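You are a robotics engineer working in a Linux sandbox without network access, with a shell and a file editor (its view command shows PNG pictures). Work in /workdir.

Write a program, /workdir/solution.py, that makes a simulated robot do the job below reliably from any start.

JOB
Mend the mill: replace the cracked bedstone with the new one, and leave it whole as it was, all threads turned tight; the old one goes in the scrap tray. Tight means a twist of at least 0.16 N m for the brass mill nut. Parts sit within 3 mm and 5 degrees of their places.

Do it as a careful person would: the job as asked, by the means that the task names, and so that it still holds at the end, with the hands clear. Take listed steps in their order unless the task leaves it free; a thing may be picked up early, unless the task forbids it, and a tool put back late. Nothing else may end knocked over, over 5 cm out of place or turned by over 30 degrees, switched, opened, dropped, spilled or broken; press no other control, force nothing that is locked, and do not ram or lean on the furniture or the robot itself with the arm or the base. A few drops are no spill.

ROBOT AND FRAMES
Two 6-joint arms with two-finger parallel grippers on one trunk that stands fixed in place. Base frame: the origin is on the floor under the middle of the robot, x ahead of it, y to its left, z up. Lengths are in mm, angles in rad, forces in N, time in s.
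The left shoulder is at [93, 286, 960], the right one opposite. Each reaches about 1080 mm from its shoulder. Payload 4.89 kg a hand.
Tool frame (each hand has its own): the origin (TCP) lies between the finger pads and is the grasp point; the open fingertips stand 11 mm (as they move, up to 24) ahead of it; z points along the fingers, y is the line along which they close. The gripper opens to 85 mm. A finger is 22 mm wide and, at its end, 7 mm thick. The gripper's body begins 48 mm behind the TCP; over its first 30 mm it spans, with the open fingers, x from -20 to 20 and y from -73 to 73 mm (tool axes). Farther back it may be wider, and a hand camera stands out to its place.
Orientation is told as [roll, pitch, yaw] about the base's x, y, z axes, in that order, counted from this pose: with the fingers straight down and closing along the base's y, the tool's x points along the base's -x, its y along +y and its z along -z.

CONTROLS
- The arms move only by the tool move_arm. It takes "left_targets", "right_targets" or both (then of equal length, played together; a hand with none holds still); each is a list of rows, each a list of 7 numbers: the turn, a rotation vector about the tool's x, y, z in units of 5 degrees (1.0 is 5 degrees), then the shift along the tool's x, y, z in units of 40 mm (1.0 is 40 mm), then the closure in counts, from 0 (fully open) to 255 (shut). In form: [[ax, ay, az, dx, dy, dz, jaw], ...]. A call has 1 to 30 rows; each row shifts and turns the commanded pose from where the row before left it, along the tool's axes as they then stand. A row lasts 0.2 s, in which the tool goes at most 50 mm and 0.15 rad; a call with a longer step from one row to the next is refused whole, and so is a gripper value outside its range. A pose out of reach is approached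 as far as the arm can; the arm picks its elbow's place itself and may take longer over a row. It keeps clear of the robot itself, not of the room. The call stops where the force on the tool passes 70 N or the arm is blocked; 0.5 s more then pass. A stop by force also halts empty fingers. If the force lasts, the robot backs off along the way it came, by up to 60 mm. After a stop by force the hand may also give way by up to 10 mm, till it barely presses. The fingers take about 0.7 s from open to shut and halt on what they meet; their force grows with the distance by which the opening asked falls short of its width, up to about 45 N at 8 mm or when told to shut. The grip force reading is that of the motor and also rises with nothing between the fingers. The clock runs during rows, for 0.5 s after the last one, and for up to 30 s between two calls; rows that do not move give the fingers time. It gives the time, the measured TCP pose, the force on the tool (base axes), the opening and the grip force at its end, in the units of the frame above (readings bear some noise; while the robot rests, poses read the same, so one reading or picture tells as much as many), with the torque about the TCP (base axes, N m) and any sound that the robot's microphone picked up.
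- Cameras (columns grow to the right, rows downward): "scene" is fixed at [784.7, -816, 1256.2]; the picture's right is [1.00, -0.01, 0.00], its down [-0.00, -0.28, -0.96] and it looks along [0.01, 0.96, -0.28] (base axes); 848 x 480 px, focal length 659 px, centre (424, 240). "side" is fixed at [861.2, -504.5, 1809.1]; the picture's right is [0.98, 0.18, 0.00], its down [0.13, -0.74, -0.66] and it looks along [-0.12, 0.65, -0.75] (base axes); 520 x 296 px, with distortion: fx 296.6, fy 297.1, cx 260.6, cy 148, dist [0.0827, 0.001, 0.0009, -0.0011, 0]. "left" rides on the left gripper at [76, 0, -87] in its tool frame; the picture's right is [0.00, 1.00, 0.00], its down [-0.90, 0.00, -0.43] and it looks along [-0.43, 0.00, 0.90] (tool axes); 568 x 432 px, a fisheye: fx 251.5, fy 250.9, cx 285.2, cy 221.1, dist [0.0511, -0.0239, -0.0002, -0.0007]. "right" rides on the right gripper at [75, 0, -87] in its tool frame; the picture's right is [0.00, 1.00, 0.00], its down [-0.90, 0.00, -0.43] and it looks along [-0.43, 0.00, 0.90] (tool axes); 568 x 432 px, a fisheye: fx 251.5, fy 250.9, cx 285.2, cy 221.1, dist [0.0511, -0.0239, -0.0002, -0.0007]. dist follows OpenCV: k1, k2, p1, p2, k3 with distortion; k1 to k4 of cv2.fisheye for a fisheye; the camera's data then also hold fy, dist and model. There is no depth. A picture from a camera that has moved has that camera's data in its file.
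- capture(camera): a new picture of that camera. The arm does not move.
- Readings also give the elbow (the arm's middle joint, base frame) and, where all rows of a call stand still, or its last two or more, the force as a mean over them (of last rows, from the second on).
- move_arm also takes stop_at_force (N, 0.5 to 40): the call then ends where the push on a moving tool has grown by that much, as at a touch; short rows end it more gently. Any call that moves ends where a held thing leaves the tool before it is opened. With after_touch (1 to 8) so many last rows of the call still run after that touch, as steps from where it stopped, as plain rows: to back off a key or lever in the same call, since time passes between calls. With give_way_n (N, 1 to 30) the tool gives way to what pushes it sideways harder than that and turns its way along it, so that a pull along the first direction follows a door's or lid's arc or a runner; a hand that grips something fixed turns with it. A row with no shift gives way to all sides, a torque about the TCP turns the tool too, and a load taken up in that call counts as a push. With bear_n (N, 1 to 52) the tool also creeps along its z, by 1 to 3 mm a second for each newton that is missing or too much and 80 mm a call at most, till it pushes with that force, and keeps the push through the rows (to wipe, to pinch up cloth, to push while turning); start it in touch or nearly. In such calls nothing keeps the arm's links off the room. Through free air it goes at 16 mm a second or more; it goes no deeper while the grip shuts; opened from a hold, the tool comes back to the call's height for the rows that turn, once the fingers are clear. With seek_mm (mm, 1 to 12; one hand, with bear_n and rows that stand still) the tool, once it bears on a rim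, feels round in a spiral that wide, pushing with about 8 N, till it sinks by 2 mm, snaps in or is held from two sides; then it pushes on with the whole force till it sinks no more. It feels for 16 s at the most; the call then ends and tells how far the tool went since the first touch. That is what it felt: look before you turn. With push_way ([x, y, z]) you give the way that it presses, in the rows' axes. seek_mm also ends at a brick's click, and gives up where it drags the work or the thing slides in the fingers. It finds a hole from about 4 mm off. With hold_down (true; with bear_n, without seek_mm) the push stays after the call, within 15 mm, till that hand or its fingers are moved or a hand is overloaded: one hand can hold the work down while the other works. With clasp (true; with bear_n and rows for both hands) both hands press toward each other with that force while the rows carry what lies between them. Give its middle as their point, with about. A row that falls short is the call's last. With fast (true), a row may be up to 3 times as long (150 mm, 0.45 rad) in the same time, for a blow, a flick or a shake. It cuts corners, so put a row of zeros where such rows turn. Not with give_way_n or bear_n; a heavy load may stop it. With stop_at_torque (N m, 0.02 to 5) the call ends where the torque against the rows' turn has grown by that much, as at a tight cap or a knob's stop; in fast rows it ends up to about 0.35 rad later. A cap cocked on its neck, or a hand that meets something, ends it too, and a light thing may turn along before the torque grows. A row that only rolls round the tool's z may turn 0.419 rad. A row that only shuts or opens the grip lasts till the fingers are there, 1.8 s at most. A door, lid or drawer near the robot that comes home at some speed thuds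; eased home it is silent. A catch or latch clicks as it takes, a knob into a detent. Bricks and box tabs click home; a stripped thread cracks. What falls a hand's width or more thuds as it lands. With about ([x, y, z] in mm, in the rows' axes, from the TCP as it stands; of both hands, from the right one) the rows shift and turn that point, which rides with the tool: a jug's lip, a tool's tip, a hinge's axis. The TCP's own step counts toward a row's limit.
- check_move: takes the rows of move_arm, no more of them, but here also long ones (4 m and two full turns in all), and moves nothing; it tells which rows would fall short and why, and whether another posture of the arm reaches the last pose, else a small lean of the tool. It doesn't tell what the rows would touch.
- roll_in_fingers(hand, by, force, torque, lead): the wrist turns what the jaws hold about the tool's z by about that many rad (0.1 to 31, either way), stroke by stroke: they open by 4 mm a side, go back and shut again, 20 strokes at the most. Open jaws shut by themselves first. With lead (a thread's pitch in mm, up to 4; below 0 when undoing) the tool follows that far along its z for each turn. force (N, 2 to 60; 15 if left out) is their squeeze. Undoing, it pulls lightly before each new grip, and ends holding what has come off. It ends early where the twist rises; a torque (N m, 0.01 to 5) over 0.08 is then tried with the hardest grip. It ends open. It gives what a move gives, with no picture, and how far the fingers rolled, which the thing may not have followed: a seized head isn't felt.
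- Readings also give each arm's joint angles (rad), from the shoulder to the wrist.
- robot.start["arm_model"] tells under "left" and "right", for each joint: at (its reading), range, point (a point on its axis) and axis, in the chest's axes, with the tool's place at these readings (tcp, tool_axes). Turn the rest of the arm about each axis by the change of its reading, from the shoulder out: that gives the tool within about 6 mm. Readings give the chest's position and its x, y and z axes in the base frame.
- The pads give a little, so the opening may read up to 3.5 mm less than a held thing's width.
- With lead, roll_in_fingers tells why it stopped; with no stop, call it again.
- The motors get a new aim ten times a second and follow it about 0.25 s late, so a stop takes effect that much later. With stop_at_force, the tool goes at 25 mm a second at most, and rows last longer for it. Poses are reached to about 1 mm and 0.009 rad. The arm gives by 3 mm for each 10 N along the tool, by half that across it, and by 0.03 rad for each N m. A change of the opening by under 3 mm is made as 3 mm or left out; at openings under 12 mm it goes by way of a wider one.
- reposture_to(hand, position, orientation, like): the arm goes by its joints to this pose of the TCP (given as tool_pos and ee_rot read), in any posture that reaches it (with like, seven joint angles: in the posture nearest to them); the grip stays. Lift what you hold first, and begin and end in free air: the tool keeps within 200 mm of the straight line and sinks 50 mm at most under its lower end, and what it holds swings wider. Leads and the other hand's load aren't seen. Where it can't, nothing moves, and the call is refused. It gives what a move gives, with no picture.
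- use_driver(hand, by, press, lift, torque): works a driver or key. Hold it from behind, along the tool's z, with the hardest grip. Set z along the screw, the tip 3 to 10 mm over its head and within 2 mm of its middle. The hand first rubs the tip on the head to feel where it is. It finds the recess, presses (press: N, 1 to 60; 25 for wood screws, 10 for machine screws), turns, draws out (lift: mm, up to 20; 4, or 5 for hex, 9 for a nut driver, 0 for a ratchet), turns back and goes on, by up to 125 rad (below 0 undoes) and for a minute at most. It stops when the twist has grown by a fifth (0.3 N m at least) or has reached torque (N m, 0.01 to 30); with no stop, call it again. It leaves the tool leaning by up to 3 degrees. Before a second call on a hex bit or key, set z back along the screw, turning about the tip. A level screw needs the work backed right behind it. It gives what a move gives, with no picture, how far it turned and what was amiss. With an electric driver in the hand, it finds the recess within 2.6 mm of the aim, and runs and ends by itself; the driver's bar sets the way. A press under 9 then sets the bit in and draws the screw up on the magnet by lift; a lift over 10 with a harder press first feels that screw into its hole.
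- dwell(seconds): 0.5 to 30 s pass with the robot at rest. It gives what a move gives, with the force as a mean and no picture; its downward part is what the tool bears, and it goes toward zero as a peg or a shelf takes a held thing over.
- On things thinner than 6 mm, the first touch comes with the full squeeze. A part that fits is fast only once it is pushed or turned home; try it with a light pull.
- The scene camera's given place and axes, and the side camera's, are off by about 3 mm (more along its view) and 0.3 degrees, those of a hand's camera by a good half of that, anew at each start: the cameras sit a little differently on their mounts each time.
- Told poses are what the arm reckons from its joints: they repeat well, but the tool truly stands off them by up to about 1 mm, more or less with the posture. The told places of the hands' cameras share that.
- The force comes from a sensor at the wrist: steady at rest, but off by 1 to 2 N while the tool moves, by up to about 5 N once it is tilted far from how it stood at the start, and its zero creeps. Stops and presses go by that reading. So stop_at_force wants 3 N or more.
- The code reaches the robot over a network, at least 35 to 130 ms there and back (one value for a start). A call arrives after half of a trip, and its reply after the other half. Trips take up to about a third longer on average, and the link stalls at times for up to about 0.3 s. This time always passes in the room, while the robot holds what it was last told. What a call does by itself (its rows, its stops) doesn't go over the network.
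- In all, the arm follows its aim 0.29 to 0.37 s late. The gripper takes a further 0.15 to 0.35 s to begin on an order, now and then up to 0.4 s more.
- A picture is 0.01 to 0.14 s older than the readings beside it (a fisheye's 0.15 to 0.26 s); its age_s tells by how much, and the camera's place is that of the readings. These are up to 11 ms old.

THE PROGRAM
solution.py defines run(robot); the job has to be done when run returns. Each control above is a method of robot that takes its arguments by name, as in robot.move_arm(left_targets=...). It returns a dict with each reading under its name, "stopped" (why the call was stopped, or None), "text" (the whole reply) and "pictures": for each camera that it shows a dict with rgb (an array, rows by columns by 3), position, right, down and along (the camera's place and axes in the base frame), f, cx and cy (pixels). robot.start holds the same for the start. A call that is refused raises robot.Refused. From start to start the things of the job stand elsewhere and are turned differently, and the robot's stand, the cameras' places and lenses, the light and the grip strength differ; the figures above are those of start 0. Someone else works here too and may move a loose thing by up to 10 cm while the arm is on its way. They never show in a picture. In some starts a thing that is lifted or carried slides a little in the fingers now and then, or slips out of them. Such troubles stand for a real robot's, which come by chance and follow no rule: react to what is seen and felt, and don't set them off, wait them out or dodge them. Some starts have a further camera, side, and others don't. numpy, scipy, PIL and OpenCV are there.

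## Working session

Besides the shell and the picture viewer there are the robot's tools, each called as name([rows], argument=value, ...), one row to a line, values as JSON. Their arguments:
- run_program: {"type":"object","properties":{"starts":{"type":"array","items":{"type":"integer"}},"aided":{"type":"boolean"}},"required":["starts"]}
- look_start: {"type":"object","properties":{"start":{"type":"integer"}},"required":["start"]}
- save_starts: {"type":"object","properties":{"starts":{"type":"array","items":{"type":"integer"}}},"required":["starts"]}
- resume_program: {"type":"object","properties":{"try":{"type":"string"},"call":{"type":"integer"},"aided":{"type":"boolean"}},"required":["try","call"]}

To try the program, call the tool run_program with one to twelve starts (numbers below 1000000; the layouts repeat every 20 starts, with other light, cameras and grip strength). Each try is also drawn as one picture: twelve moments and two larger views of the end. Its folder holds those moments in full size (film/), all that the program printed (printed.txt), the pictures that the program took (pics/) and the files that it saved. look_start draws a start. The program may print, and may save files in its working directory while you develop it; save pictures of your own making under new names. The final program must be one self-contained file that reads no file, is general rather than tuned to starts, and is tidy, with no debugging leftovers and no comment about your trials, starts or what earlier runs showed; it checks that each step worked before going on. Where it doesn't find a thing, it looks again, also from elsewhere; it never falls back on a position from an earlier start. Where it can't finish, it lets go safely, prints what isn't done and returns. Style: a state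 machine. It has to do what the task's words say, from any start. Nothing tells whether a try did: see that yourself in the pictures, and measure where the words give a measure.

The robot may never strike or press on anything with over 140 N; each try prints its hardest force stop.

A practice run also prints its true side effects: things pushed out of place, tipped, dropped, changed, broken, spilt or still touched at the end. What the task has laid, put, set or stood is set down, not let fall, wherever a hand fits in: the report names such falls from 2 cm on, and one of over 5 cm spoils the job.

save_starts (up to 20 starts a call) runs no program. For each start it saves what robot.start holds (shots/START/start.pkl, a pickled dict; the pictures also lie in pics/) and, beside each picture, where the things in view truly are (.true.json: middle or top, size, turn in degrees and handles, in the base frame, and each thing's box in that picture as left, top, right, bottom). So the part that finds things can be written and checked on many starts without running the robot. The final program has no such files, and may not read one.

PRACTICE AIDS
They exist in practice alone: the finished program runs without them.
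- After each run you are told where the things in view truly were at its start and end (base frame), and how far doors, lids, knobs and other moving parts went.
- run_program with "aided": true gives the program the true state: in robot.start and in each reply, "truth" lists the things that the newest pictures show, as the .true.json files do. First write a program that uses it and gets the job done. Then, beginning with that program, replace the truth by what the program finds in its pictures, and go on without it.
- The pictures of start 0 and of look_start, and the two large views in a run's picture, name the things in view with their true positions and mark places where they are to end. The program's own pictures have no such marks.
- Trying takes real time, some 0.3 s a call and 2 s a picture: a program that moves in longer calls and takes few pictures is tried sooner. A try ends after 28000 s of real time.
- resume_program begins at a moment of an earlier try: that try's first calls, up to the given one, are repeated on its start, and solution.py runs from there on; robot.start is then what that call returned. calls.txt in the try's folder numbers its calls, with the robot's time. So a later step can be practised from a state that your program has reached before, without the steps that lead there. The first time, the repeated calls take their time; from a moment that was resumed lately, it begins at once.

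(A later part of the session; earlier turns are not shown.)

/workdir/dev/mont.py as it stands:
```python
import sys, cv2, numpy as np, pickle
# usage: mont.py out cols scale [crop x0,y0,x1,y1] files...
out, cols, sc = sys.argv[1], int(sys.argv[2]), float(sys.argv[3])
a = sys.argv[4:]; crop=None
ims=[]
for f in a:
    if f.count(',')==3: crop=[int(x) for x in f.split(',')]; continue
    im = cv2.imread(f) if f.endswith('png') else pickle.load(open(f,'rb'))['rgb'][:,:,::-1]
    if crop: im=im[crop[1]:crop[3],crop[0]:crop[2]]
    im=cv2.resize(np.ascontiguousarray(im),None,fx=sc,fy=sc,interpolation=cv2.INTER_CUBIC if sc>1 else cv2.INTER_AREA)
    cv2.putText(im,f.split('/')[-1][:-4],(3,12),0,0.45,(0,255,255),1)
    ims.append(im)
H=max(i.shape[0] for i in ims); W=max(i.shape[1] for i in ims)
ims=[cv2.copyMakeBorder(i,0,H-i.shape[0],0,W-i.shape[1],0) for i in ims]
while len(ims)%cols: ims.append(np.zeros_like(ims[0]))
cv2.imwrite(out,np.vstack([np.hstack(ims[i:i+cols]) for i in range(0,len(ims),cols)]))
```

run_program(starts=[2,3,5], aided=true)

```text
start 2: the program ran to its end; ended at 367 s after 231 calls; force stops 0; side effects: pm collar on the floor; picture: runs/003_start2/film.png
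truly, at the start (base frame, mm): green mill middle [687.0, 221.0, 884.0], turned -42.0 degrees; bedstone middle [773.0, 107.0, 811.0], turned -10.0 degrees; red runner stone middle [687.0, 221.0, 873.0], turned -42.0 degrees; copper hopper middle [687.0, 221.0, 901.0], turned -42.0 degrees; steel collar middle [687.0, 221.0, 925.0], turned -42.0 degrees; green crank middle [710.0, 200.0, 953.0], turned -42.0 degrees; brass mill nut middle [687.0, 221.0, 963.0], turned -42.0 degrees; cracked bedstone middle [687.0, 221.0, 851.0], turned -42.0 degrees; scrap top [944.0, 18.0, 804.0], turned 45.0 degrees; beech paint case middle [368.0, 594.0, 817.0], turned -45.0 degrees
truly, at the end (base frame, mm): green mill middle [687.0, 221.0, 884.0], turned -42.0 degrees; bedstone middle [687.0, 221.0, 851.0], turned -2.0 degrees; red runner stone middle [687.0, 220.0, 873.0], turned -44.0 degrees; copper hopper middle [687.0, 221.0, 901.0], turned -42.0 degrees; steel collar middle [273.0, -179.0, 12.0], turned -45.0 degrees; green crank middle [678.0, 339.0, 822.0], turned -42.0 degrees; brass mill nut middle [832.0, 196.0, 808.0], turned 161.0 degrees; cracked bedstone middle [943.0, 15.0, 815.0], turned -54.0 degrees; scrap top [944.0, 18.0, 804.0], turned 45.0 degrees; agate burnisher middle [798.0, 359.0, 806.0], turned 135.0 degrees; varnish brush middle [827.0, 371.0, 806.0], turned 135.0 degrees; bole brush middle [845.0, 392.0, 805.0], turned 135.0 degrees; sanding block middle [962.0, 269.0, 815.0], turned 45.0 degrees; flat gesso brush middle [880.0, 428.0, 808.0], turned 135.0 degrees; card drawer middle [754.0, 333.0, 670.0], slid to 0.0 (shut 0.0, open 340.0); sponge middle [1018.0, 212.0, 816.0]
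truly, parts that move: water mister trigger turns from 0 (shut) to 20 (open) degrees: -0 at the start, -0 to -0 on the way, -0 at the end; card drawer slides from 0 (shut) to 340 (open) mm: 0 at the start, 0 to 0 on the way, 0 at the end; gilding drawer slides from 0 (shut) to 340 (open) mm: 0 at the start, 0 to 0 on the way, 0 at the end; cloth drawer slides from 0 (shut) to 340 (open) mm: 0 at the start, 0 to 0 on the way, 0 at the end
and): the force on the tool changed by as much as was asked; the commanded pose now lies on the row's line, as far along as the tool got"] 
    [('stone', [686.0, 221.0, 925.0], -42.0, 0), ('mill', [687.0, 221.0, 884.0], -42.0, 0)]
    [('stone', [687.0, 220.0, 873.0], -44.0, 0), ('mill', [687.0, 221.0, 884.0], -42.0, 0)]
    [('hopper', [553.0, 355.0, 817.0], -42.0, 0)]
    [('hopper', [553.0, 355.0, 817.0], -42.0, 0)]
gripped copper hopper t 336.9 [553.3, 355.4, 843.5] [0.0, 0.005, -0.1] F [0.1, 0.4, -0.1] T [-0.01, 0.04, 0.02] open 53.5 36.0 None
    [('hopper', [553.0, 355.0, 817.0], -42.0, 0)]
    [('mill', [687.0, 221.0, 884.0], -42.0, 0)]
    [('hopper', [686.0, 221.0, 999.0], -42.0, 1), ('mill', [687.0, 221.0, 884.0], -42.0, 0)]
hover t 342.3 [686.4, 221.1, 1025.5] [0.0, -0.007, -0.098] F [-0.1, 0.1, -1.0] T [0.0, 0.02, 0.0] open 53.5 36.1 None
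enter dz -9.7 t 347.0 [686.7, 221.8, 1001.0] [0.0, -0.007, -0.099] F [0.1, 0.0, -1.4] T [0.0, 0.02, 0.02] open 53.5 36.3 None
    None | ['hardest press of base, trunk or arm so far: 81 N\nstops so far: 3'] 
seated want 926.7 t 351.8 [687.1, 221.4, 927.5] [0.0, -0.009, -0.099] F [0.0, -0.2, 0.7] T [0.0, -0.02, 0.01] open 53.5 36.3 stopped in row 20 (left hand): the force on the tool changed by as much as was asked; the commanded pose now lies on the row's line, as far along as the tool got
    stopped in row 20 (left hand): the force on the tool changed by as much as was asked; the commanded pose now lies on the row's line, as far along as the tool got | ["hardest press of base, trunk or arm so far: 81 N\nstops so far: 3\nstopped in row 20 (left hand): the force on the tool changed by as much as was asked; the commanded pose now lies on the row's line, as far along as the tool got"] 
    [('hopper', [687.0, 221.0, 901.0], -42.0, 0), ('mill', [687.0, 221.0, 884.0], -42.0, 0)]
    [('hopper', [687.0, 221.0, 901.0], -42.0, 0), ('mill', [687.0, 221.0, 884.0], -42.0, 0)]
    [('collar', [273.0, -179.0, 12.0], -45.0, 90)]
    [('collar', [273.0, -179.0, 12.0], -45.0, 90)]
gripped steel collar t 362.5 [522.1, 62.1, 1019.4] [0.0, -0.002, -0.099] F [0.2, 0.1, -0.7] T [-0.01, 0.05, 0.01] open 13.7 0.1 None
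    [('collar', [273.0, -179.0, 12.0], -45.0, 90)]
    [('mill', [687.0, 221.0, 884.0], -42.0, 0)]
    [('collar', [273.0, -179.0, 12.0], -45.0, 90), ('mill', [687.0, 221.0, 884.0], -42.0, 0)]
hover t 366.4 [687.5, 220.9, 1010.1] [0.008, 0.0, -0.108] F [-0.3, 0.0, -0.5] T [0.02, -0.03, 0.01] open 13.7 0.0 None
LOST

start 3: the program ran to its end; ended at 467 s after 302 calls; force stops 0; side effects: none; picture: runs/003_start3/film.png
truly, at the start (base frame, mm): green mill middle [559.0, -308.0, 884.0], turned -80.0 degrees; bedstone middle [558.0, -518.0, 811.0], turned 60.0 degrees; red runner stone middle [559.0, -308.0, 873.0], turned -80.0 degrees; copper hopper middle [559.0, -308.0, 901.0], turned -80.0 degrees; steel collar middle [559.0, -308.0, 925.0], turned -80.0 degrees; green crank middle [564.0, -339.0, 953.0], turned -79.0 degrees; brass mill nut middle [559.0, -308.0, 963.0], turned -79.0 degrees; cracked bedstone middle [559.0, -308.0, 851.0], turned -80.0 degrees; scrap top [580.0, -655.0, 804.0], turned 0.0 degrees; beech paint case middle [580.0, 160.0, 817.0], turned -90.0 degrees
truly, at the end (base frame, mm): green mill middle [559.0, -308.0, 884.0], turned -79.0 degrees; bedstone middle [559.0, -308.0, 851.0], turned 82.0 degrees; red runner stone middle [559.0, -308.0, 873.0], turned -79.0 degrees; copper hopper middle [559.0, -308.0, 901.0], turned -79.0 degrees; steel collar middle [558.0, -308.0, 925.0], turned -74.0 degrees; green crank middle [565.0, -339.0, 953.0], turned -80.0 degrees; brass mill nut middle [559.0, -308.0, 963.0], turned 171.0 degrees; cracked bedstone middle [580.0, -656.0, 815.0], turned -114.0 degrees; scrap top [580.0, -655.0, 804.0], turned 0.0 degrees; agate burnisher middle [718.0, -310.0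, 806.0], turned 90.0 degrees; varnish brush middle [747.0, -323.0, 806.0], turned 90.0 degrees; bole brush middle [775.0, -320.0, 805.0], turned 90.0 degrees; flat gesso brush middle [825.0, -320.0, 808.0], turned 90.0 degrees; sanding block middle [770.0, -490.0, 815.0], turned 0.0 degrees; card drawer middle [669.0, -298.0, 670.0], slid to 0.0 (shut 0.0, open 340.0); finished olive panel middle [815.0, -115.0, 809.0], turned -92.0 degrees
truly, parts that move: water mister trigger turns from 0 (shut) to 20 (open) degrees: -0 at the start, -0 to -0 on the way, -0 at the end; card drawer slides from 0 (shut) to 340 (open) mm: 0 at the start, 0 to 0 on the way, 0 at the end; gilding drawer slides from 0 (shut) to 340 (open) mm: 0 at the start, 0 to 0 on the way, 0 at the end; cloth drawer slides from 0 (shut) to 340 (open) mm: 0 at the start, 0 to 0 on the way, 0 at the end
    None | [] 
    [('nut', [559.0, -308.0, 967.0], -58.0, 0), ('mill', [559.0, -308.0, 884.0], -79.0, 0), ('crank', [564.0, -339.0, 952.0], -79.0, 5)]
screw t 432.9 [558.7, -307.9, 979.7] [-0.002, 0.0, -2.798] F [-0.4, -0.9, 3.3] T [0.08, -0.03, 0.02] open 29.4 31.4 None
    None | [] 
    [('nut', [559.0, -308.0, 966.0], -13.0, 0), ('mill', [559.0, -308.0, 884.0], -79.0, 0), ('crank', [564.0, -339.0, 952.0], -79.0, 5)]
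screw t 442.8 [559.0, -307.7, 977.7] [0.0, -0.002, -2.791] F [0.1, -1.1, -0.1] T [0.13, -0.02, 0.03] open 29.1 30.6 None
    None | [] 
    [('nut', [559.0, -308.0, 965.0], 32.0, 0), ('mill', [559.0, -308.0, 884.0], -79.0, 0), ('crank', [564.0, -339.0, 952.0], -79.0, 5)]
screw t 452.5 [558.8, -307.9, 976.2] [0.0, -0.001, -2.793] F [0.1, -1.0, 0.3] T [0.11, -0.01, 0.03] open 29.4 31.4 None
    None | [] 
    [('nut', [559.0, -308.0, 964.0], 77.0, 0), ('mill', [559.0, -308.0, 884.0], -79.0, 0), ('crank', [564.0, -339.0, 952.0], -79.0, 5)]
screw t 462.2 [558.8, -307.9, 975.4] [-0.002, 0.0, -1.922] F [1.3, -1.0, 0.6] T [0.13, 0.15, -0.16] open 28.8 31.0 stopped in row 14 (right hand): the torque grew by the amount asked; the commanded pose is now the measured one
    stopped in row 14 (right hand): the torque grew by the amount asked; the commanded pose is now the measured one | ['stopped in row 14 (right hand): the torque grew by the amount asked; the commanded pose is now the measured one'] 
    [('nut', [559.0, -308.0, 963.0], 175.0, 0), ('mill', [559.0, -308.0, 884.0], -79.0, 0), ('crank', [564.0, -339.0, 953.0], -80.0, 3)]
more t 463.1 [558.9, -307.9, 975.4] [-0.002, 0.0, -1.888] F [0.1, -0.8, 0.1] T [0.12, 0.0, 0.19] open 28.8 30.9 None
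    [('nut', [559.0, -308.0, 963.0], 177.0, 0), ('mill', [559.0, -308.0, 884.0], -79.0, 0), ('crank', [564.0, -339.0, 953.0], -80.0, 3)]
more t 464.1 [558.9, -307.9, 975.4] [-0.002, -0.002, -1.937] F [-0.2, -0.8, 0.4] T [0.12, -0.03, 0.23] open 28.8 30.8 None
    [('nut', [559.0, -308.0, 963.0], 174.0, 0), ('mill', [559.0, -308.0, 884.0], -79.0, 0), ('crank', [565.0, -339.0, 953.0], -80.0, 3)]
more t 465.0 [558.9, -307.9, 975.4] [-0.002, -0.002, -1.984] F [0.0, -1.4, 0.2] T [0.19, -0.01, 0.26] open 28.8 30.1 None
    [('nut', [559.0, -308.0, 963.0], 171.0, 0), ('mill', [559.0, -308.0, 884.0], -79.0, 0), ('crank', [565.0, -339.0, 953.0], -80.0, 3)]
    [('nut', [559.0, -308.0, 963.0], 171.0, 0), ('mill', [559.0, -308.0, 884.0], -79.0, 0), ('crank', [565.0, -339.0, 953.0], -80.0, 3)]
wall 982.4841401576996

start 5: the program ran to its end; ended at 414 s after 271 calls; force stops 4, the hardest at 293 N; side effects: none; picture: runs/003_start5/film.png
truly, at the start (base frame, mm): green mill middle [745.0, 305.0, 884.0], turned -23.0 degrees; bedstone middle [858.0, 180.0, 811.0], turned -47.0 degrees; red runner stone middle [745.0, 305.0, 873.0], turned -23.0 degrees; copper hopper middle [745.0, 305.0, 901.0], turned -23.0 degrees; steel collar middle [745.0, 305.0, 925.0], turned -23.0 degrees; green crank middle [774.0, 292.0, 953.0], turned -23.0 degrees; brass mill nut middle [745.0, 305.0, 963.0], turned -23.0 degrees; cracked bedstone middle [745.0, 305.0, 851.0], turned -23.0 degrees; scrap top [950.0, 62.0, 804.0], turned -5.0 degrees
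truly, at the end (base frame, mm): green mill middle [733.0, 303.0, 884.0], turned -20.0 degrees; bedstone middle [733.0, 302.0, 851.0], turned -38.0 degrees; red runner stone middle [733.0, 302.0, 873.0], turned -19.0 degrees; copper hopper middle [733.0, 302.0, 901.0], turned -20.0 degrees; steel collar middle [733.0, 303.0, 925.0], turned 7.0 degrees; green crank middle [762.0, 314.0, 952.0], turned 21.0 degrees; brass mill nut middle [813.0, 326.0, 808.0], turned -107.0 degrees; cracked bedstone middle [952.0, 52.0, 815.0], turned -31.0 degrees; scrap top [951.0, 62.0, 804.0], turned -5.0 degrees; agate burnisher middle [833.0, 394.0, 806.0], turned 135.0 degrees; varnish brush middle [862.0, 406.0, 806.0], turned 135.0 degrees; bole brush middle [880.0, 428.0, 805.0], turned 135.0 degrees; flat gesso brush middle [916.0, 463.0, 808.0], turned 135.0 degrees; sanding block middle [997.0, 304.0, 815.0], turned 45.0 degrees; card drawer middle [790.0, 369.0, 670.0], slid to 0.0 (shut 0.0, open 340.0); finished olive panel middle [764.0, 601.0, 809.0], turned -47.0 degrees
truly, parts that move: water mister trigger turns from 0 (shut) to 20 (open) degrees: -0 at the start, -0 to -0 on the way, -0 at the end; card drawer slides from 0 (shut) to 340 (open) mm: 0 at the start, 0 to 0 on the way, 0 at the end; gilding drawer slides from 0 (shut) to 340 (open) mm: 0 at the start, 0 to 0 on the way, 0 at the end; cloth drawer slides from 0 (shut) to 340 (open) mm: 0 at the start, 0 to 0 on the way, 0 at the end
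 884.0], -20.0, 0)]
    [('crank', [764.0, 302.0, 1010.0], -2.0, 8), ('mill', [733.0, 303.0, 884.0], -20.0, 0)]
hover t 387.8 [733.5, 303.1, 1011.3] [0.002, -0.001, -0.401] F [-0.1, 0.3, -1.0] T [-0.03, 0.04, -0.01] open 25.5 41.6 None
enter dz -1.3 t 390.8 [732.8, 303.4, 995.2] [0.002, -0.001, -0.401] F [-0.6, -0.2, 0.1] T [0.02, 0.04, -0.01] open 25.5 41.4 stopped in row 7 (left hand): the force on the tool changed by as much as was asked; the commanded pose now lies on the row's line, as far along as the tool got
    stopped in row 7 (left hand): the force on the tool changed by as much as was asked; the commanded pose now lies on the row's line, as far along as the tool got | ["hardest press of base, trunk or arm so far: 35 N\nstops so far: 3, the hardest at 293 N\nstopped in row 7 (left hand): the force on the tool changed by as much as was asked; the commanded pose now lies on the row's line, as far along as the tool got"] 
seek dz -37.7 t 396.4 [731.9, 303.8, 958.8] [-0.003, 0.0, -0.4] F [-0.2, 0.0, 0.3] T [0.04, -0.01, 0.02] open 25.2 40.2 stopped in row 3 (left hand): it sank and bears again, or is held from two sides; the commanded pose is now the measured one
    stopped in row 3 (left hand): it sank and bears again, or is held from two sides; the commanded pose is now the measured one | ['hardest press of base, trunk or arm so far: 35 N\nstops so far: 3, the hardest at 293 N\nstopped in row 3 (left hand): it sank and bears again, or is held from two sides; the commanded pose is now the measured one'] 
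seated want 960.5 t 397.3 [731.9, 303.8, 958.7] [-0.002, -0.001, -0.4] F [-1.0, 0.3, 4.2] T [0.02, -0.01, 0.01] open 25.2 40.9 None
    None | ['hardest press of base, trunk or arm so far: 35 N\nstops so far: 3, the hardest at 293 N'] 
    [('crank', [764.0, 299.0, 954.0], -6.0, 0), ('mill', [733.0, 303.0, 884.0], -20.0, 0)]
    [('crank', [764.0, 299.0, 953.0], -6.0, 4), ('mill', [733.0, 303.0, 884.0], -20.0, 0)]
    [('nut', [813.0, 326.0, 808.0], -107.0, 0)]
    [('nut', [813.0, 326.0, 808.0], -107.0, 0)]
gripped brass mill nut t 410.0 [822.7, 328.1, 868.2] [-0.016, 0.056, 0.03] F [2.1, 0.2, 3.2] T [0.03, 0.29, 0.01] open 20.3 0.0 None
    [('nut', [813.0, 326.0, 808.0], -107.0, 0)]
    [('mill', [733.0, 303.0, 884.0], -20.0, 0)]
    [('nut', [813.0, 326.0, 808.0], -107.0, 0), ('mill', [733.0, 303.0, 884.0], -20.0, 0)]
hover t 413.6 [733.3, 303.2, 1010.6] [-0.002, 0.002, 0.023] F [-0.3, 0.0, -0.2] T [0.05, -0.01, -0.01] open 20.3 0.2 None
LOST
```

```bash
ls /workdir/runs
```

```text
002_start0
003_start2
003_start3
003_start5
```

```bash
cd /workdir/runs; cat > ../dev/short.sh <<'EOF'
#!/bin/bash
sed -E -e 's/stopped in row ([0-9]+) \((left|right) hand\): /STOP\1:/g' -e 's/the force on the tool changed by as much as was asked; the commanded pose now lies on the row.s line, as far along as the tool got/force/g' -e 's/\.0([],) ])/\1/g' -e 's/, /,/g' -e 's/ None$//' "$1" | grep -v -E '^ +(None|STOP).* \| ' | cut -c1-${2:-170}
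EOF
chmod +x ../dev/short.sh; ../dev/short.sh 003_start3/printed.txt | grep -v -E "^ +\[\('mill',[^)]*\)\]$" | sed -e "s/,('mill',\[559,-308,884\],-\(80\|79\),0)//" | head -128
```

```text
over t 22.7 [558.9,-307.7,1004.5] [0.005,0.002,-2.145] F [-0.2,-0.5,0.2] T [0.08,-0.04,-0.01] open 0 27.4
touch t 24.7 [559.2,-307.6,994.7] [0.004,0,-2.145] F [-0.2,-0.2,0.5] T [0.05,-0.01,0.01] open 0 27.4 STOP8:force
at nut t 29.6 [559.6,-307.7,982.4] [0.005,0.002,-2.145] F [-0.2,-0.7,0.3] T [0.1,-0.03,0] open 44.3 0
wound t 30.7 [559.4,-308.1,982.5] [0.005,0.002,-2.794] F [-0.1,-0.6,0.3] T [0.11,-0.01,0] open 40.3 0.1
[-0.044,0.084,0,1.906,1.991,1.574,2.751]
grip t 32.2 [559.2,-307.5,982.5] [0.002,0.002,-2.794] F [-0.8,1.9,0.3] T [0.14,0.01,0.01] open 29.4 30.5
 first t 33.1 [559.1,-307.3,982.6] [0.002,0.002,-2.398] F [-0.3,3.9,-0.2] T [0.1,0.04,-0.18] open 28.8 30
 half t 35.1 [557.7,-307.7,983.1] [0.002,-0.002,-0.046] F [-4.6,-1.3,0.3] T [0.23,0.17,-0.02] open 28.8 29.4
 turned 5.5 t 37.2 [559.2,-308.3,983.6] [0,0.003,2.704] F [-0.3,-0.6,-0.2] T [0.11,-0.08,-0.04] open 28.8 29.3
 pull t 38.1 [559.2,-308.3,983.6] [0,0.003,2.705] F [0,-0.3,-5.3] T [0.09,-0.1,-0.02] open 28.8 29
    [('nut',[559,-308,964],-130,0),('crank',[564,-339,952],-79,4)]
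grip t 45.8 [559,-307.9,983.8] [0.002,0.009,-2.794] F [-0.9,1.9,0.1] T [0.17,0.01,0] open 30.1 32.6
 turned 11 t 49.3 [559.2,-308,984.9] [-0.002,0.003,2.707] F [-0.3,0,0] T [0.03,-0.03,-0.03] open 30.1 31.7
 pull t 50.2 [559.2,-308,984.9] [0,0.003,2.707] F [0.6,-0.4,-6.1] T [0.1,-0.01,-0.01] open 30.1 31.8
    [('nut',[559,-308,965],-175,0),('crank',[564,-339,952],-79,4)]
grip t 57.5 [558.9,-307.7,984.9] [0.002,0.002,-2.794] F [-1.3,2.2,0.1] T [0.13,-0.06,-0.01] open 28.8 29.9
 turned 16.5 t 61 [558.8,-308,986] [0,0.003,2.705] F [-0.2,0.2,-0.5] T [0.11,-0.03,-0.03] open 28.8 30.9
 pull t 62 [558.8,-308,986] [0,0.003,2.705] F [-0.2,-0.3,-4.1] T [0.1,-0.05,-0.01] open 28.8 30.5
    [('nut',[559,-308,966],140,0),('crank',[564,-339,952],-79,4)]
grip t 70.9 [558.8,-307.7,986.3] [0.004,0.003,-2.794] F [-0.7,1.1,-0.2] T [0.2,-0.01,0] open 30.1 32.2
 turned 22 t 74.4 [558.8,-307.9,987.5] [0.002,0.004,2.705] F [0.6,0.2,-1.9] T [0.11,0.03,-0.04] open 30.1 31.9
 pull t 75.3 [558.8,-307.9,987.5] [0.002,0.004,2.707] F [0.2,-0.3,-4.7] T [0.11,-0.01,-0.02] open 30.1 31.8
    [('nut',[559,-308,967],95,0),('crank',[564,-339,952],-79,4)]
grip t 82.7 [558.8,-307.7,988] [0.005,0.002,-2.793] F [-1.4,1.7,0.3] T [0.17,-0.07,-0.01] open 28.8 30.1
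 turned 27.5 t 86.2 [558.8,-307.8,989] [-0.002,0.003,2.703] F [-0.1,-0.2,0] T [0.11,-0.06,-0.02] open 28.8 30.7
 pull t 87.1 [558.8,-307.8,989] [-0.002,0.003,2.705] F [0.1,-0.4,-5.6] T [0.1,-0.08,0] open 28.8 30.2
    [('nut',[559,-308,968],50,0),('crank',[564,-339,952],-79,5)]
grip t 94.6 [558.8,-307.7,989] [0.001,0.004,-2.796] F [-1.4,2,0.9] T [0.17,-0.03,0.01] open 30.1 31.6
 turned 33 t 98.1 [558.6,-308,990.3] [0,0.005,2.707] F [-0.2,0.2,-3.1] T [0.08,-0.07,-0.04] open 30.1 32
 pull t 99.1 [558.6,-308,990.3] [0,0.005,2.709] F [-0.3,0,-6.1] T [0.07,-0.07,-0.01] open 30.1 32
    [('nut',[559,-308,970],5,0),('crank',[564,-339,952],-79,5)]
grip t 106.6 [558.8,-307.8,990.8] [0.002,0.005,-2.796] F [-0.9,1.6,0.5] T [0.11,-0.05,0] open 28.8 30.6
 turned 38.5 t 110.2 [558.7,-308.5,991.9] [-0.001,0.007,2.707] F [-0.1,0,0.3] T [0.03,0,0] open 28.8 30.8
 pull t 111.1 [558.6,-308.3,993.8] [-0.001,0.007,2.707] F [-0.5,-0.1,-0.3] T [0.01,-0.06,-0.01] open 28.8 30.8
    [('nut',[558,-308,972],-40,0),('crank',[564,-339,952],-79,5)]
 pull2 t 112 [558.6,-308.5,994.9] [-0.001,0.007,2.707] F [-0.2,-0.6,-0.4] T [0.07,-0.03,0] open 28.8 30.7
nut up t 113.7 [558.5,-308.6,1019.8] [-0.001,0.007,2.707] F [-0.4,-0.6,-1.2] T [0.1,-0.06,-0.01] open 28.8 30.5
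    [('nut',[559,-308,999],163,0)]
down brass mill nut want 827.1 t 121.1 [644.5,-428.7,829] [0.003,-0.009,-0.047] F [0,-0.3,0.8] T [0.07,-0.02,0] open 28.8 30.4 STOP6:force
    [('nut',[645,-429,808],162,0)]
at green crank t 130.6 [559.4,-308.9,960.7] [-0.005,-0.005,-1.377] F [-0.3,0,0.6] T [0.01,-0.04,0.01] open 41.2 0.1
gripped t 133 [558.7,-308,960.6] [-0.004,-0.004,-1.377] F [0.1,-0.3,0.5] T [0.08,-0.06,0] open 26 36
lifted green crank t 135.9 [558.7,-307.5,1010.9] [-0.005,-0.004,-1.377] F [-0.3,-0.6,-1.4] T [0.11,-0.04,-0.02] open 26 36
    [('crank',[564,-339,1003],-79,4)]
down green crank want 828.5 t 141.3 [633.8,-188,827.9] [0.002,0,-1.386] F [-0.1,-0.4,1.4] T [0.09,-0.03,0] open 26 36.1 STOP7:force
    [('crank',[639,-218,822],-80,0)]
at steel collar t 150.8 [559.7,-308.1,945.2] [0.002,0.005,-0.042] F [-0.3,-0.4,0.7] T [0.07,-0.04,0.01] open 41.2 0
gripped t 153.2 [558.5,-307.9,945.9] [0.002,0.005,-0.042] F [-0.3,-0.4,0.5] T [0.06,-0.04,0] open 23.2 30.9
lifted steel collar t 156.5 [558.3,-308,1010.9] [0.002,0.005,-0.042] F [-0.7,-0.4,-0.9] T [0.08,-0.1,-0.02] open 23.2 31
    [('collar',[558,-308,990],-79,0)]
down steel collar want 827.6 t 161.4 [444,-297.9,828] [0.004,-0.005,-0.041] F [-0.1,-1.1,0.9] T [0.16,-0.05,0.01] open 23.2 30.3 STOP6:force
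    [('collar',[444,-298,807],-79,0)]
at copper hopper t 169.8 [559.6,-307.9,926.6] [-0.004,0,-0.042] F [-0.6,-0.5,0.5] T [0.07,-0.08,0.01] open 70.4 0
gripped t 172.7 [558.9,-308.7,926.8] [-0.002,-0.002,-0.042] F [-0.3,-0.4,0.6] T [0.07,-0.04,0] open 52.4 35.4
lifted copper hopper t 177.4 [558.7,-308.3,1025] [-0.002,-0.002,-0.042] F [-0.1,-0.9,-1] T [0.11,-0.01,-0.02] open 52.4 36
    [('hopper',[559,-309,999],-79,0)]
down copper hopper want 842.7 t 182.7 [558.9,-117.9,842.8] [-0.004,0.006,-0.051] F [-0.2,-0.3,1.2] T [0.07,-0.11,0] open 52.4 36.1 STOP6:force
    [('hopper',[559,-118,817],-79,0)]
at red runner stone t 191.3 [553.2,-308.5,887.1] [-0.005,-0.752,-0.035] F [1.5,-1.2,1.2] T [0.17,0.28,0.11] open 72.8 0.2
gripped t 193.6 [554,-307.9,887.1] [-0.005,-0.751,-0.035] F [1.3,-1,1.4] T [0.15,0.2,0.1] open 54.2 30.3
lifted red runner stone t 199.3 [554.5,-307.4,1006.9] [-0.005,-0.751,-0.035] F [0.6,-0.7,-0.6] T [0.09,0.16,0.05] open 54.2 30.7
    [('stone',[559,-308,993],-80,0)]
down red runner stone want 824.9 t 204.5 [473.6,-178.4,825.3] [0.007,-0.751,-0.056] F [1.6,-0.4,1.8] T [0.06,0.29,0.08] open 54.2 30.1 STOP7:force
    [('stone',[478,-179,811],-80,0)]
at cracked bedstone t 213.3 [553.1,-307.8,865.6] [-0.005,-0.751,-0.044] F [1.1,-0.8,1.6] T [0.12,0.28,0.07] open 71.9 0.2
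gripped t 216.2 [553.1,-307.8,865.7] [-0.007,-0.75,-0.042] F [1.4,-0.7,2.3] T [0.12,0.33,0.08] open 54.2 36.2
lifted cracked bedstone t 222.8 [554.4,-308.1,1009.3] [-0.007,-0.75,-0.044] F [1.5,-0.6,-0.8] T [0.1,0.23,0.05] open 54.2 36.7
    [('bedstone',[560,-309,995],-79,0)]
    [('scrap',[580,-655,804],0,None)]
down cracked bedstone want 829.9 t 228.7 [576.1,-652.1,830] [0.007,-0.752,-0.663] F [0.8,-0.4,0.3] T [0.06,0.12,-0.02] open 54.2 36.6 STOP6:force
    [('bedstone',[580,-656,815],-114,0)]
    [('bedstone',[558,-518,811],60,0)]
    [('bedstone',[558,-518,811],60,0)]
gripped bedstone t 239.5 [552.8,-515.7,825.8] [-0.004,-0.75,-0.455] F [-0.1,-0.3,0.9] T [0.17,0.11,0.06] open 56.1 35
    [('bedstone',[558,-518,811],60,0)]
    [('bedstone',[559,-309,994],84,0)]
hover t 243.8 [553.6,-308.8,1009.2] [0.001,-0.754,-0.043] F [0.8,-1.1,-0.4] T [0.15,0.19,0.1] open 56.1 35
enter dz -11 t 247.5 [553.8,-307.7,982.9] [0.001,-0.754,-0.043] F [1.6,-0.7,0.3] T [0.11,0.34,0.08] open 56.1 34.7
seated want 865.9 t 248.7 [553.8,-307.6,980.7] [0,-0.754,-0.043] F [1.2,-0.8,1.5] T [0.15,0.25,0.11] open 56.1 34.9 STOP3:force
    [('bedstone',[559,-308,966],84,0)]
    [('bedstone',[558,-308,851],82,0)]
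    [('stone',[478,-179,811],-80,0)]
    [('stone',[478,-179,811],-80,0)]
gripped red runner stone t 260.1 [472.7,-178.7,825.1] [-0.003,-0.745,-0.042] F [0.8,-1.5,3.9] T [0.15,0.19,0.03] open 54.2 36.6
    [('stone',[478,-179,811],-80,0)]
    [('stone',[559,-308,994],-80,1)]
hover t 264.4 [553,-307.9,1007.8] [-0.004,-0.756,-0.044] F [1.1,-0.5,-0.4] T [0.08,0.23,0.05] open 54.2 36
try off 3 dz 0 t 267.8 [554.5,-304.4,992.9] [-0.003,-0.756,-0.042] F [1.1,-0.9,1.7] T [0.14,0.21,0.12] open 54.2 36 STOP5:force
    [('stone',[560,-305,979],-80,0)]
seek dz -13 t 273.6 [553.2,-306.9,979.9] [-0.004,-0.761,-0.042] F [1.2,-1.6,1.9] T [0.17,0.29,0.14] open 54.2 35.9 STOP3:it sank and bears again,or is held from two sides
    [('stone',[559,-307,966],-80,0)]
try off 2 dz 0 t 278.1 [554.4,-306.1,992.9] [-0.005,-0.761,-0.042] F [1.6,-0.6,1.8] T [0.1,0.27,0.06] open 54.2 36.3 STOP5:force
    [('stone',[560,-307,979],-80,0)]
try off 1.2 dz -1.2 t 282.6 [553.7,-307,991.7] [-0.005,-0.759,-0.042] F [0.5,-0.6,-0.3] T [0.06,0.25,0.01] open 54.2 35.9 STOP6:force
    [('stone',[559,-307,978],-80,0)]
enter dz -10.1 t 287.1 [553.4,-308.4,982.8] [-0.004,-0.761,-0.042] F [0.9,-0.7,0] T [0.12,0.25,0.09] open 54.2 35.8
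seated want 886.9 t 288.3 [553.7,-308.4,980] [-0.004,-0.761,-0.042] F [0.6,-0.5,1.9] T [0.13,0.27,0.1] open 54.2 36.1 STOP3:force
    [('stone',[559,-309,966],-80,0)]
    [('stone',[559,-308,873],-79,0)]
    [('hopper',[559,-118,817],-79,0)]
    [('hopper',[559,-118,817],-79,0)]
gripped copper hopper t 299.6 [559.3,-117.7,843.2] [0.002,0,-0.049] F [-0.1,-0.2,0.5] T [0.04,-0.02,0.01] open 52.4 36.5
    [('hopper',[559,-118,817],-79,0)]
    [('hopper',[558,-308,1000],-79,0)]
hover t 303.9 [559.1,-307.7,1025.9] [0.002,0.003,-0.049] F [-0.3,-0.2,-0.8] T [0.03,-0.05,0.01] open 52.4 36.8
enter dz -10.3 t 307.6 [559.2,-308.5,1000.4] [0.002,0.003,-0.047] F [-0.3,-0.3,-0.2] T [0.04,-0.04,0.02] open 52.4 36.3
seated want 926.7 t 312.4 [559.5,-308,927.3] [0,0.003,-0.049] F [-0.7,-0.4,1.1] T [0.06,-0.14,0] open 52.4 36.1 STOP20:force
    [('hopper',[559,-308,901],-79,0)]
    [('hopper',[559,-308,901],-79,0)]
    [('collar',[444,-298,807],-79,0)]
    [('collar',[444,-298,807],-79,0)]
gripped steel collar t 323.2 [443.7,-298.3,827.4] [0.002,-0.004,-0.04] F [-0.7,-0.5,0.6] T [0.06,-0.09,0.01] open 23.2 32.4
    [('collar',[444,-298,807],-79,0)]
    [('collar',[559,-308,990],-79,0)]
hover t 327.2 [558.6,-308.1,1011] [0,-0.002,-0.049] F [-0.4,-0.5,-0.1] T [0.08,-0.06,0.01] open 23.2 32.2
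try off 3 dz -0.2 t 330.9 [559.4,-305,995.4] [0,-0.002,-0.049] F [-0.1,-0.5,0.8] T [0.09,-0.04,0.01] open 23.2 32 STOP6:force
    [('collar',[560,-305,975],-79,0)]
seek dz -50.2 t 339.2 [557.8,-307.6,945.4] [-0.002,0,-0.049] F [-0.6,-1,1.5] T [0.14,-0.09,0.01] open 23.2 32.1 STOP3:it sank and bears again,or is held from two sides; t
    [('collar',[558,-308,925],-79,0)]
try off 2 dz -0.4 t 344.7 [559.8,-305.6,995.2] [-0.002,0,-0.049] F [-0.5,-1,1.1] T [0.15,-0.08,0.02] open 23.2 32.8 STOP6:force
    [('collar',[560,-306,975],-79,0)]
try off 1.2 dz -10.4 t 350.3 [558.7,-306.9,985.2] [-0.002,0.002,-0.049] F [-0.8,-1.2,0.1] T [0.12,-0.05,0] open 23.2 32.4 STOP9:force
    [('collar',[559,-307,965],-79,0)]
enter dz -9.7 t 355.1 [559.5,-307.8,985.9] [-0.002,0.002,-0.049] F [-1.5,-1,0.4] T [0.11,-0.02,0] open 23.2 32
seated want 945.6 t 356.3 [559.5,-307.8,982.1] [-0.002,0.002,-0.049] F [-0.2,-0.2,1.2] T [0.07,-0.03,0] open 23.2 32.5 STOP3:force
    [('collar',[560,-308,962],-79,0)]
    [('collar',[558,-308,925],-74,0)]
    [('crank',[639,-218,822],-80,0)]
```

```bash
cd /workdir/runs; ../dev/short.sh 003_start3/printed.txt 150 | grep -v -E "^ +\[\('mill',[^)]*\)\]$" | sed -e "s/,('mill',\[559,-308,884\],-\(80\|79\),0)//" | sed -n '129,152p'; echo ======2; ../dev/short.sh 003_start2/printed.txt 110 | grep -E -A1 "collar|^(enter|seated|seek|try)" | grep -v -E '^--' | cut -c1-110 | head -44
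```

```text
    [('crank',[639,-218,822],-80,0)]
gripped green crank t 367.5 [633.7,-187.3,828.4] [0,0,-1.379] F [-0.2,0,0.2] T [0.03,-0.05,0.02] open 26 35.8
    [('crank',[639,-218,822],-80,0)]
    [('crank',[565,-339,1005],-80,0)]
hover t 371.7 [559.2,-308.3,1011.5] [0,0,-1.379] F [-0.4,0,-1.1] T [0.06,-0.05,0.01] open 26 36.2
enter dz -10.6 t 375.4 [559.2,-307.1,985.9] [0,0,-1.379] F [-0.4,0,-1.2] T [0.06,-0.06,0.01] open 26 36.2
seated want 960.5 t 376.6 [559.2,-307.2,983.3] [0,0,-1.379] F [-0.3,-0.5,-1.2] T [0.13,-0.05,0] open 26 35.6 STOP3:force
    [('crank',[565,-338,977],-80,0)]
    [('crank',[564,-340,969],-81,6)]
    [('nut',[645,-429,808],162,0)]
    [('nut',[645,-429,808],162,0)]
gripped brass mill nut t 388.2 [645.4,-428.3,826.9] [0.004,-0.003,-0.045] F [-0.6,-0.7,0.3] T [0.14,-0.1,0.01] open 28.8 29.9
    [('nut',[645,-429,808],162,0)]
    [('nut',[559,-309,991],162,1)]
hover t 392.7 [559.5,-308.2,1010.2] [-0.003,0.004,-0.045] F [-0.4,-1.1,-0.9] T [0.17,-0.07,0] open 28.8 29.8
enter dz -5.8 t 396 [559.1,-307.9,989.3] [-0.003,0.002,-0.045] F [-0.7,-0.6,0.3] T [0.11,-0.14,0.01] open 28.8 29.6 STOP9:force
    [('nut',[559,-308,970],162,0)]
back turn t 398.3 [558.1,-307.8,986] [0,0,2.691] F [-0.3,-0.7,1.7] T [0.09,0.01,-0.44] open 29.1 30
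    [('nut',[559,-308,971],164,0)]
screw t 402.2 [558.4,-307.8,984.8] [0.002,-0.003,-2.791] F [-2.5,-2.8,3.8] T [0.06,-0.04,0.04] open 29.1 29.8
    [('nut',[559,-308,969],-148,0),('crank',[564,-339,952],-79,5)]
screw t 413.2 [558.8,-308.1,983.1] [0,0,-2.798] F [-1,-1.1,2.5] T [0.11,-0.06,0.04] open 29.4 31.4
    [('nut',[559,-308,968],-104,0),('crank',[564,-339,952],-79,5)]
screw t 423.2 [558.8,-307.8,980.4] [0,0,-2.789] F [-0.5,-0.7,0.4] T [0.08,-0.08,0.03] open 29.1 30.8
======2
at steel collar t 163.4 [687,221.4,945.6] [0.002,0,-0.107] F [-0.2,0.1,-0.1] T [0,-0.04,0] open 41.3 0
gripped t 165.7 [686.9,220.7,945.7] [0.002,-0.002,-0.107] F [0.1,1.4,-0.6] T [0.04,-0.02,0] open 23.5 35
lifted steel collar t 169.1 [686.6,220.7,1010.7] [0.002,-0.002,-0.107] F [-0.1,-0.6,-0.9] T [0.09,0.01,0] open
    [('collar',[687,220,990],-42,0),('mill',[687,221,884],-42,0)]
down steel collar want 827.6 t 174.4 [599.3,146.7,827.7] [0,0.003,-0.096] F [-0.1,-0.4,1.2] T [0.01,-0.03,0.01
    [('collar',[273,-179,12],-45,90),('mill',[687,221,884],-42,0)]
    [('mill',[687,221,884],-42,0)]
enter dz -10.4 t 264 [681.7,221.5,983.5] [-0.002,-0.753,-0.103] F [-0.5,0.4,-1.8] T [-0.07,-0.03,-0.01] open 5
seated want 865.9 t 271.9 [682.1,221.5,866.5] [0,-0.756,-0.105] F [-0.4,0.8,-0.5] T [-0.14,-0.13,-0.03] open 5
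    [('bedstone',[687,221,851],-2,0),('mill',[687,221,884],-42,0)]
try off 3 dz -0.1 t 292.1 [681.3,225.1,992.8] [0,-0.751,-0.096] F [-0.3,1.1,-0.4] T [-0.15,-0.04,-0.06] open 5
    [('stone',[686,224,979],-42,0),('mill',[687,221,884],-42,0)]
seek dz -80.2 t 303.8 [681.8,222.5,912.7] [0,-0.751,-0.096] F [-0.5,1.4,-1.5] T [-0.18,0,-0.1] open 55.7 35.9
    [('stone',[686,222,899],-42,0),('mill',[687,221,884],-42,0)]
try off 2 dz -10.5 t 310.8 [681.8,223,982.4] [0,-0.751,-0.096] F [-0.4,1.4,-1.6] T [-0.18,0,-0.13] open 55.7 3
    [('stone',[686,222,968],-42,0),('mill',[687,221,884],-42,0)]
try off 1.2 dz -9.5 t 316.4 [681.8,222.9,983.4] [-0.003,-0.752,-0.094] F [1.3,-1.3,-1] T [-0.2,-0.01,-0.11] op
    [('stone',[686,222,969],-42,0),('mill',[687,221,884],-42,0)]
enter dz -10.1 t 321.3 [681.3,221.7,982.8] [0,-0.75,-0.096] F [-0.4,1.1,-1.8] T [-0.15,-0.01,-0.08] open 55.7 
seated want 886.9 t 324.6 [681.7,221.6,938.9] [0,-0.749,-0.096] F [-0.2,0.4,-2.7] T [-0.1,-0.07,-0.03] open 55
    [('stone',[686,221,925],-42,0),('mill',[687,221,884],-42,0)]
enter dz -9.7 t 347 [686.7,221.8,1001] [0,-0.007,-0.099] F [0.1,0,-1.4] T [0,0.02,0.02] open 53.5 36.3
seated want 926.7 t 351.8 [687.1,221.4,927.5] [0,-0.009,-0.099] F [0,-0.2,0.7] T [0,-0.02,0.01] open 53.5 36.3
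    [('hopper',[687,221,901],-42,0),('mill',[687,221,884],-42,0)]
    [('collar',[273,-179,12],-45,90)]
    [('collar',[273,-179,12],-45,90)]
gripped steel collar t 362.5 [522.1,62.1,1019.4] [0,-0.002,-0.099] F [0.2,0.1,-0.7] T [-0.01,0.05,0.01] open 1
    [('collar',[273,-179,12],-45,90)]
    [('mill',[687,221,884],-42,0)]
    [('collar',[273,-179,12],-45,90),('mill',[687,221,884],-42,0)]
hover t 366.4 [687.5,220.9,1010.1] [0.008,0,-0.108] F [-0.3,0,-0.5] T [0.02,-0.03,0.01] open 13.7 0
```

```bash
cd /workdir/runs; ../dev/short.sh 003_start5/printed.txt 230 | grep -n -E "STOP|stopped|MOVED|^(enter|seated|seek|try)" | sed -E 's/ T \[[^]]*\]//' | cut -c1-150 | head -40; python3 ../dev/mont.py ../v/m.png 3 1 003_start3/done_stone.pkl 003_start3/on_bedstone.pkl 003_start3/off_crackedbedstone.pkl 003_start3/on_collar.pkl 003_start3/on_crank.pkl 003_start3/on_hopper.pkl
```

```text
4:touch t 24.1 [744.7,305.1,995.1] [-0.002,0.002,-2.07] F [0.1,0,0.8] open 0 34.1 STOP8:force
41:down brass mill nut want 827.1 t 122.6 [838.5,314.8,852] [0.075,0.513,0.398] F [180.7,-48,285] open 28.7 36.8 STOP1:force
48:down green crank want 828.5 t 142.4 [713.6,442.8,829.2] [0.002,-0.003,-0.401] F [-0.2,0.2,1.1] open 25.5 41.1 STOP7:force
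55:down steel collar want 827.6 t 161.6 [657.3,231.1,827] [-0.002,0.004,0.024] F [0.1,-0.6,0.9] open 23.2 37.3 STOP7:force
62:down copper hopper want 842.7 t 182.9 [610.9,439.4,842.4] [-0.005,-0.002,0.024] F [0.1,-0.2,0.5] open 53.1 35.4 STOP7:force
69:down red runner stone want 824.9 t 204.9 [590.8,341.1,825.2] [-0.005,-0.752,0.031] F [-1,2.1,-2.6] open 55.1 35.7 STOP6:force
77:down cracked bedstone want 829.9 t 228.5 [945.6,54.6,878.3] [0.002,-0.764,-0.256] F [-1.8,2.6,-4] open 55.1 39.4 STOP5:the arm was blocked; the com
86:enter dz -9.9 t 247.1 [727.4,303.5,984] [-0.002,-0.752,0.032] F [-1.5,2.3,-4.3] open 55.1 35.3
87:seated want 865.9 t 254.9 [727.4,302.9,866] [0,-0.756,0.032] F [-1.1,2.7,-2.9] open 55.1 35.4 STOP1:force
97:try off 3 dz -0.2 t 274.2 [727.4,305.3,992.7] [0.002,-0.747,0.021] F [-1.3,2.9,-2.6] open 55.1 38.8 STOP5:force
99:seek dz -80 t 285.3 [728.2,303.2,912.9] [0.009,-0.738,0.017] F [-1.6,2.5,-4.3] open 55.1 38.8
101:try off 2 dz -0.8 t 291.4 [728.2,303.9,992.1] [-0.002,-0.733,0.023] F [-1.4,2.3,-4.7] open 55.1 38.9 STOP6:force
103:try off 1.2 dz -1.3 t 295.8 [728,303.7,991.6] [-0.003,-0.735,0.024] F [0.9,-0.1,-5.4] open 55.1 38.4 STOP5:force
105:enter dz -9 t 300.3 [727.6,302.5,983.9] [-0.002,-0.735,0.023] F [-1.7,2.3,-4.2] open 55.1 38.8
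106:seated want 886.9 t 306.4 [729,302.2,887] [-0.002,-0.735,0.023] F [-1.1,2.5,-2.6] open 54.8 38.9 STOP26:force
116:enter dz -10.6 t 327.5 [731.9,303.3,1000.1] [0.007,0.005,0.021] F [0.2,0,-0.7] open 53.1 35.3
117:seated want 926.7 t 328.7 [731.8,303.3,997.8] [0.007,0.003,0.021] F [-0.1,0,0.9] open 53.1 35.3 STOP3:force
127:try off 3 dz 0.3 t 346.7 [732.9,305.8,995.9] [0,0,0.03] F [0.1,0,0.5] open 23.2 43.3 STOP5:force
129:seek dz -49.9 t 354.4 [733,303.1,945.7] [-0.002,0,0.03] F [-0.5,-0.1,1.7] open 23.2 43 STOP3:it sank and bears again,or is held from two sides; th
131:try off 2 dz -9.2 t 360.6 [733.3,304.1,986.4] [-0.005,0,0.03] F [0.4,-3.8,0.7] open 23.2 42.6
133:try off 1.2 dz -1 t 365.3 [733.1,304.1,994.6] [-0.002,0,0.03] F [0.6,-0.5,-0.9] open 23.2 43.3 STOP6:force
135:enter dz -10.8 t 369.8 [732.8,303.3,984.8] [-0.002,0,0.03] F [0,0,-0.4] open 23.2 43.2
136:seated want 945.6 t 373 [732.7,302.8,945.7] [-0.002,0,0.03] F [-0.3,-0.1,0.5] open 23.2 42.8 STOP11:force
146:enter dz -1.3 t 390.8 [732.8,303.4,995.2] [0.002,-0.001,-0.401] F [-0.6,-0.2,0.1] open 25.5 41.4 STOP7:force
147:seek dz -37.7 t 396.4 [731.9,303.8,958.8] [-0.003,0,-0.4] F [-0.2,0,0.3] open 25.2 40.2 STOP3:it sank and bears again,or is held from two sides; t
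148:seated want 960.5 t 397.3 [731.9,303.8,958.7] [-0.002,-0.001,-0.4] F [-1,0.3,4.2] open 25.2 40.9
```

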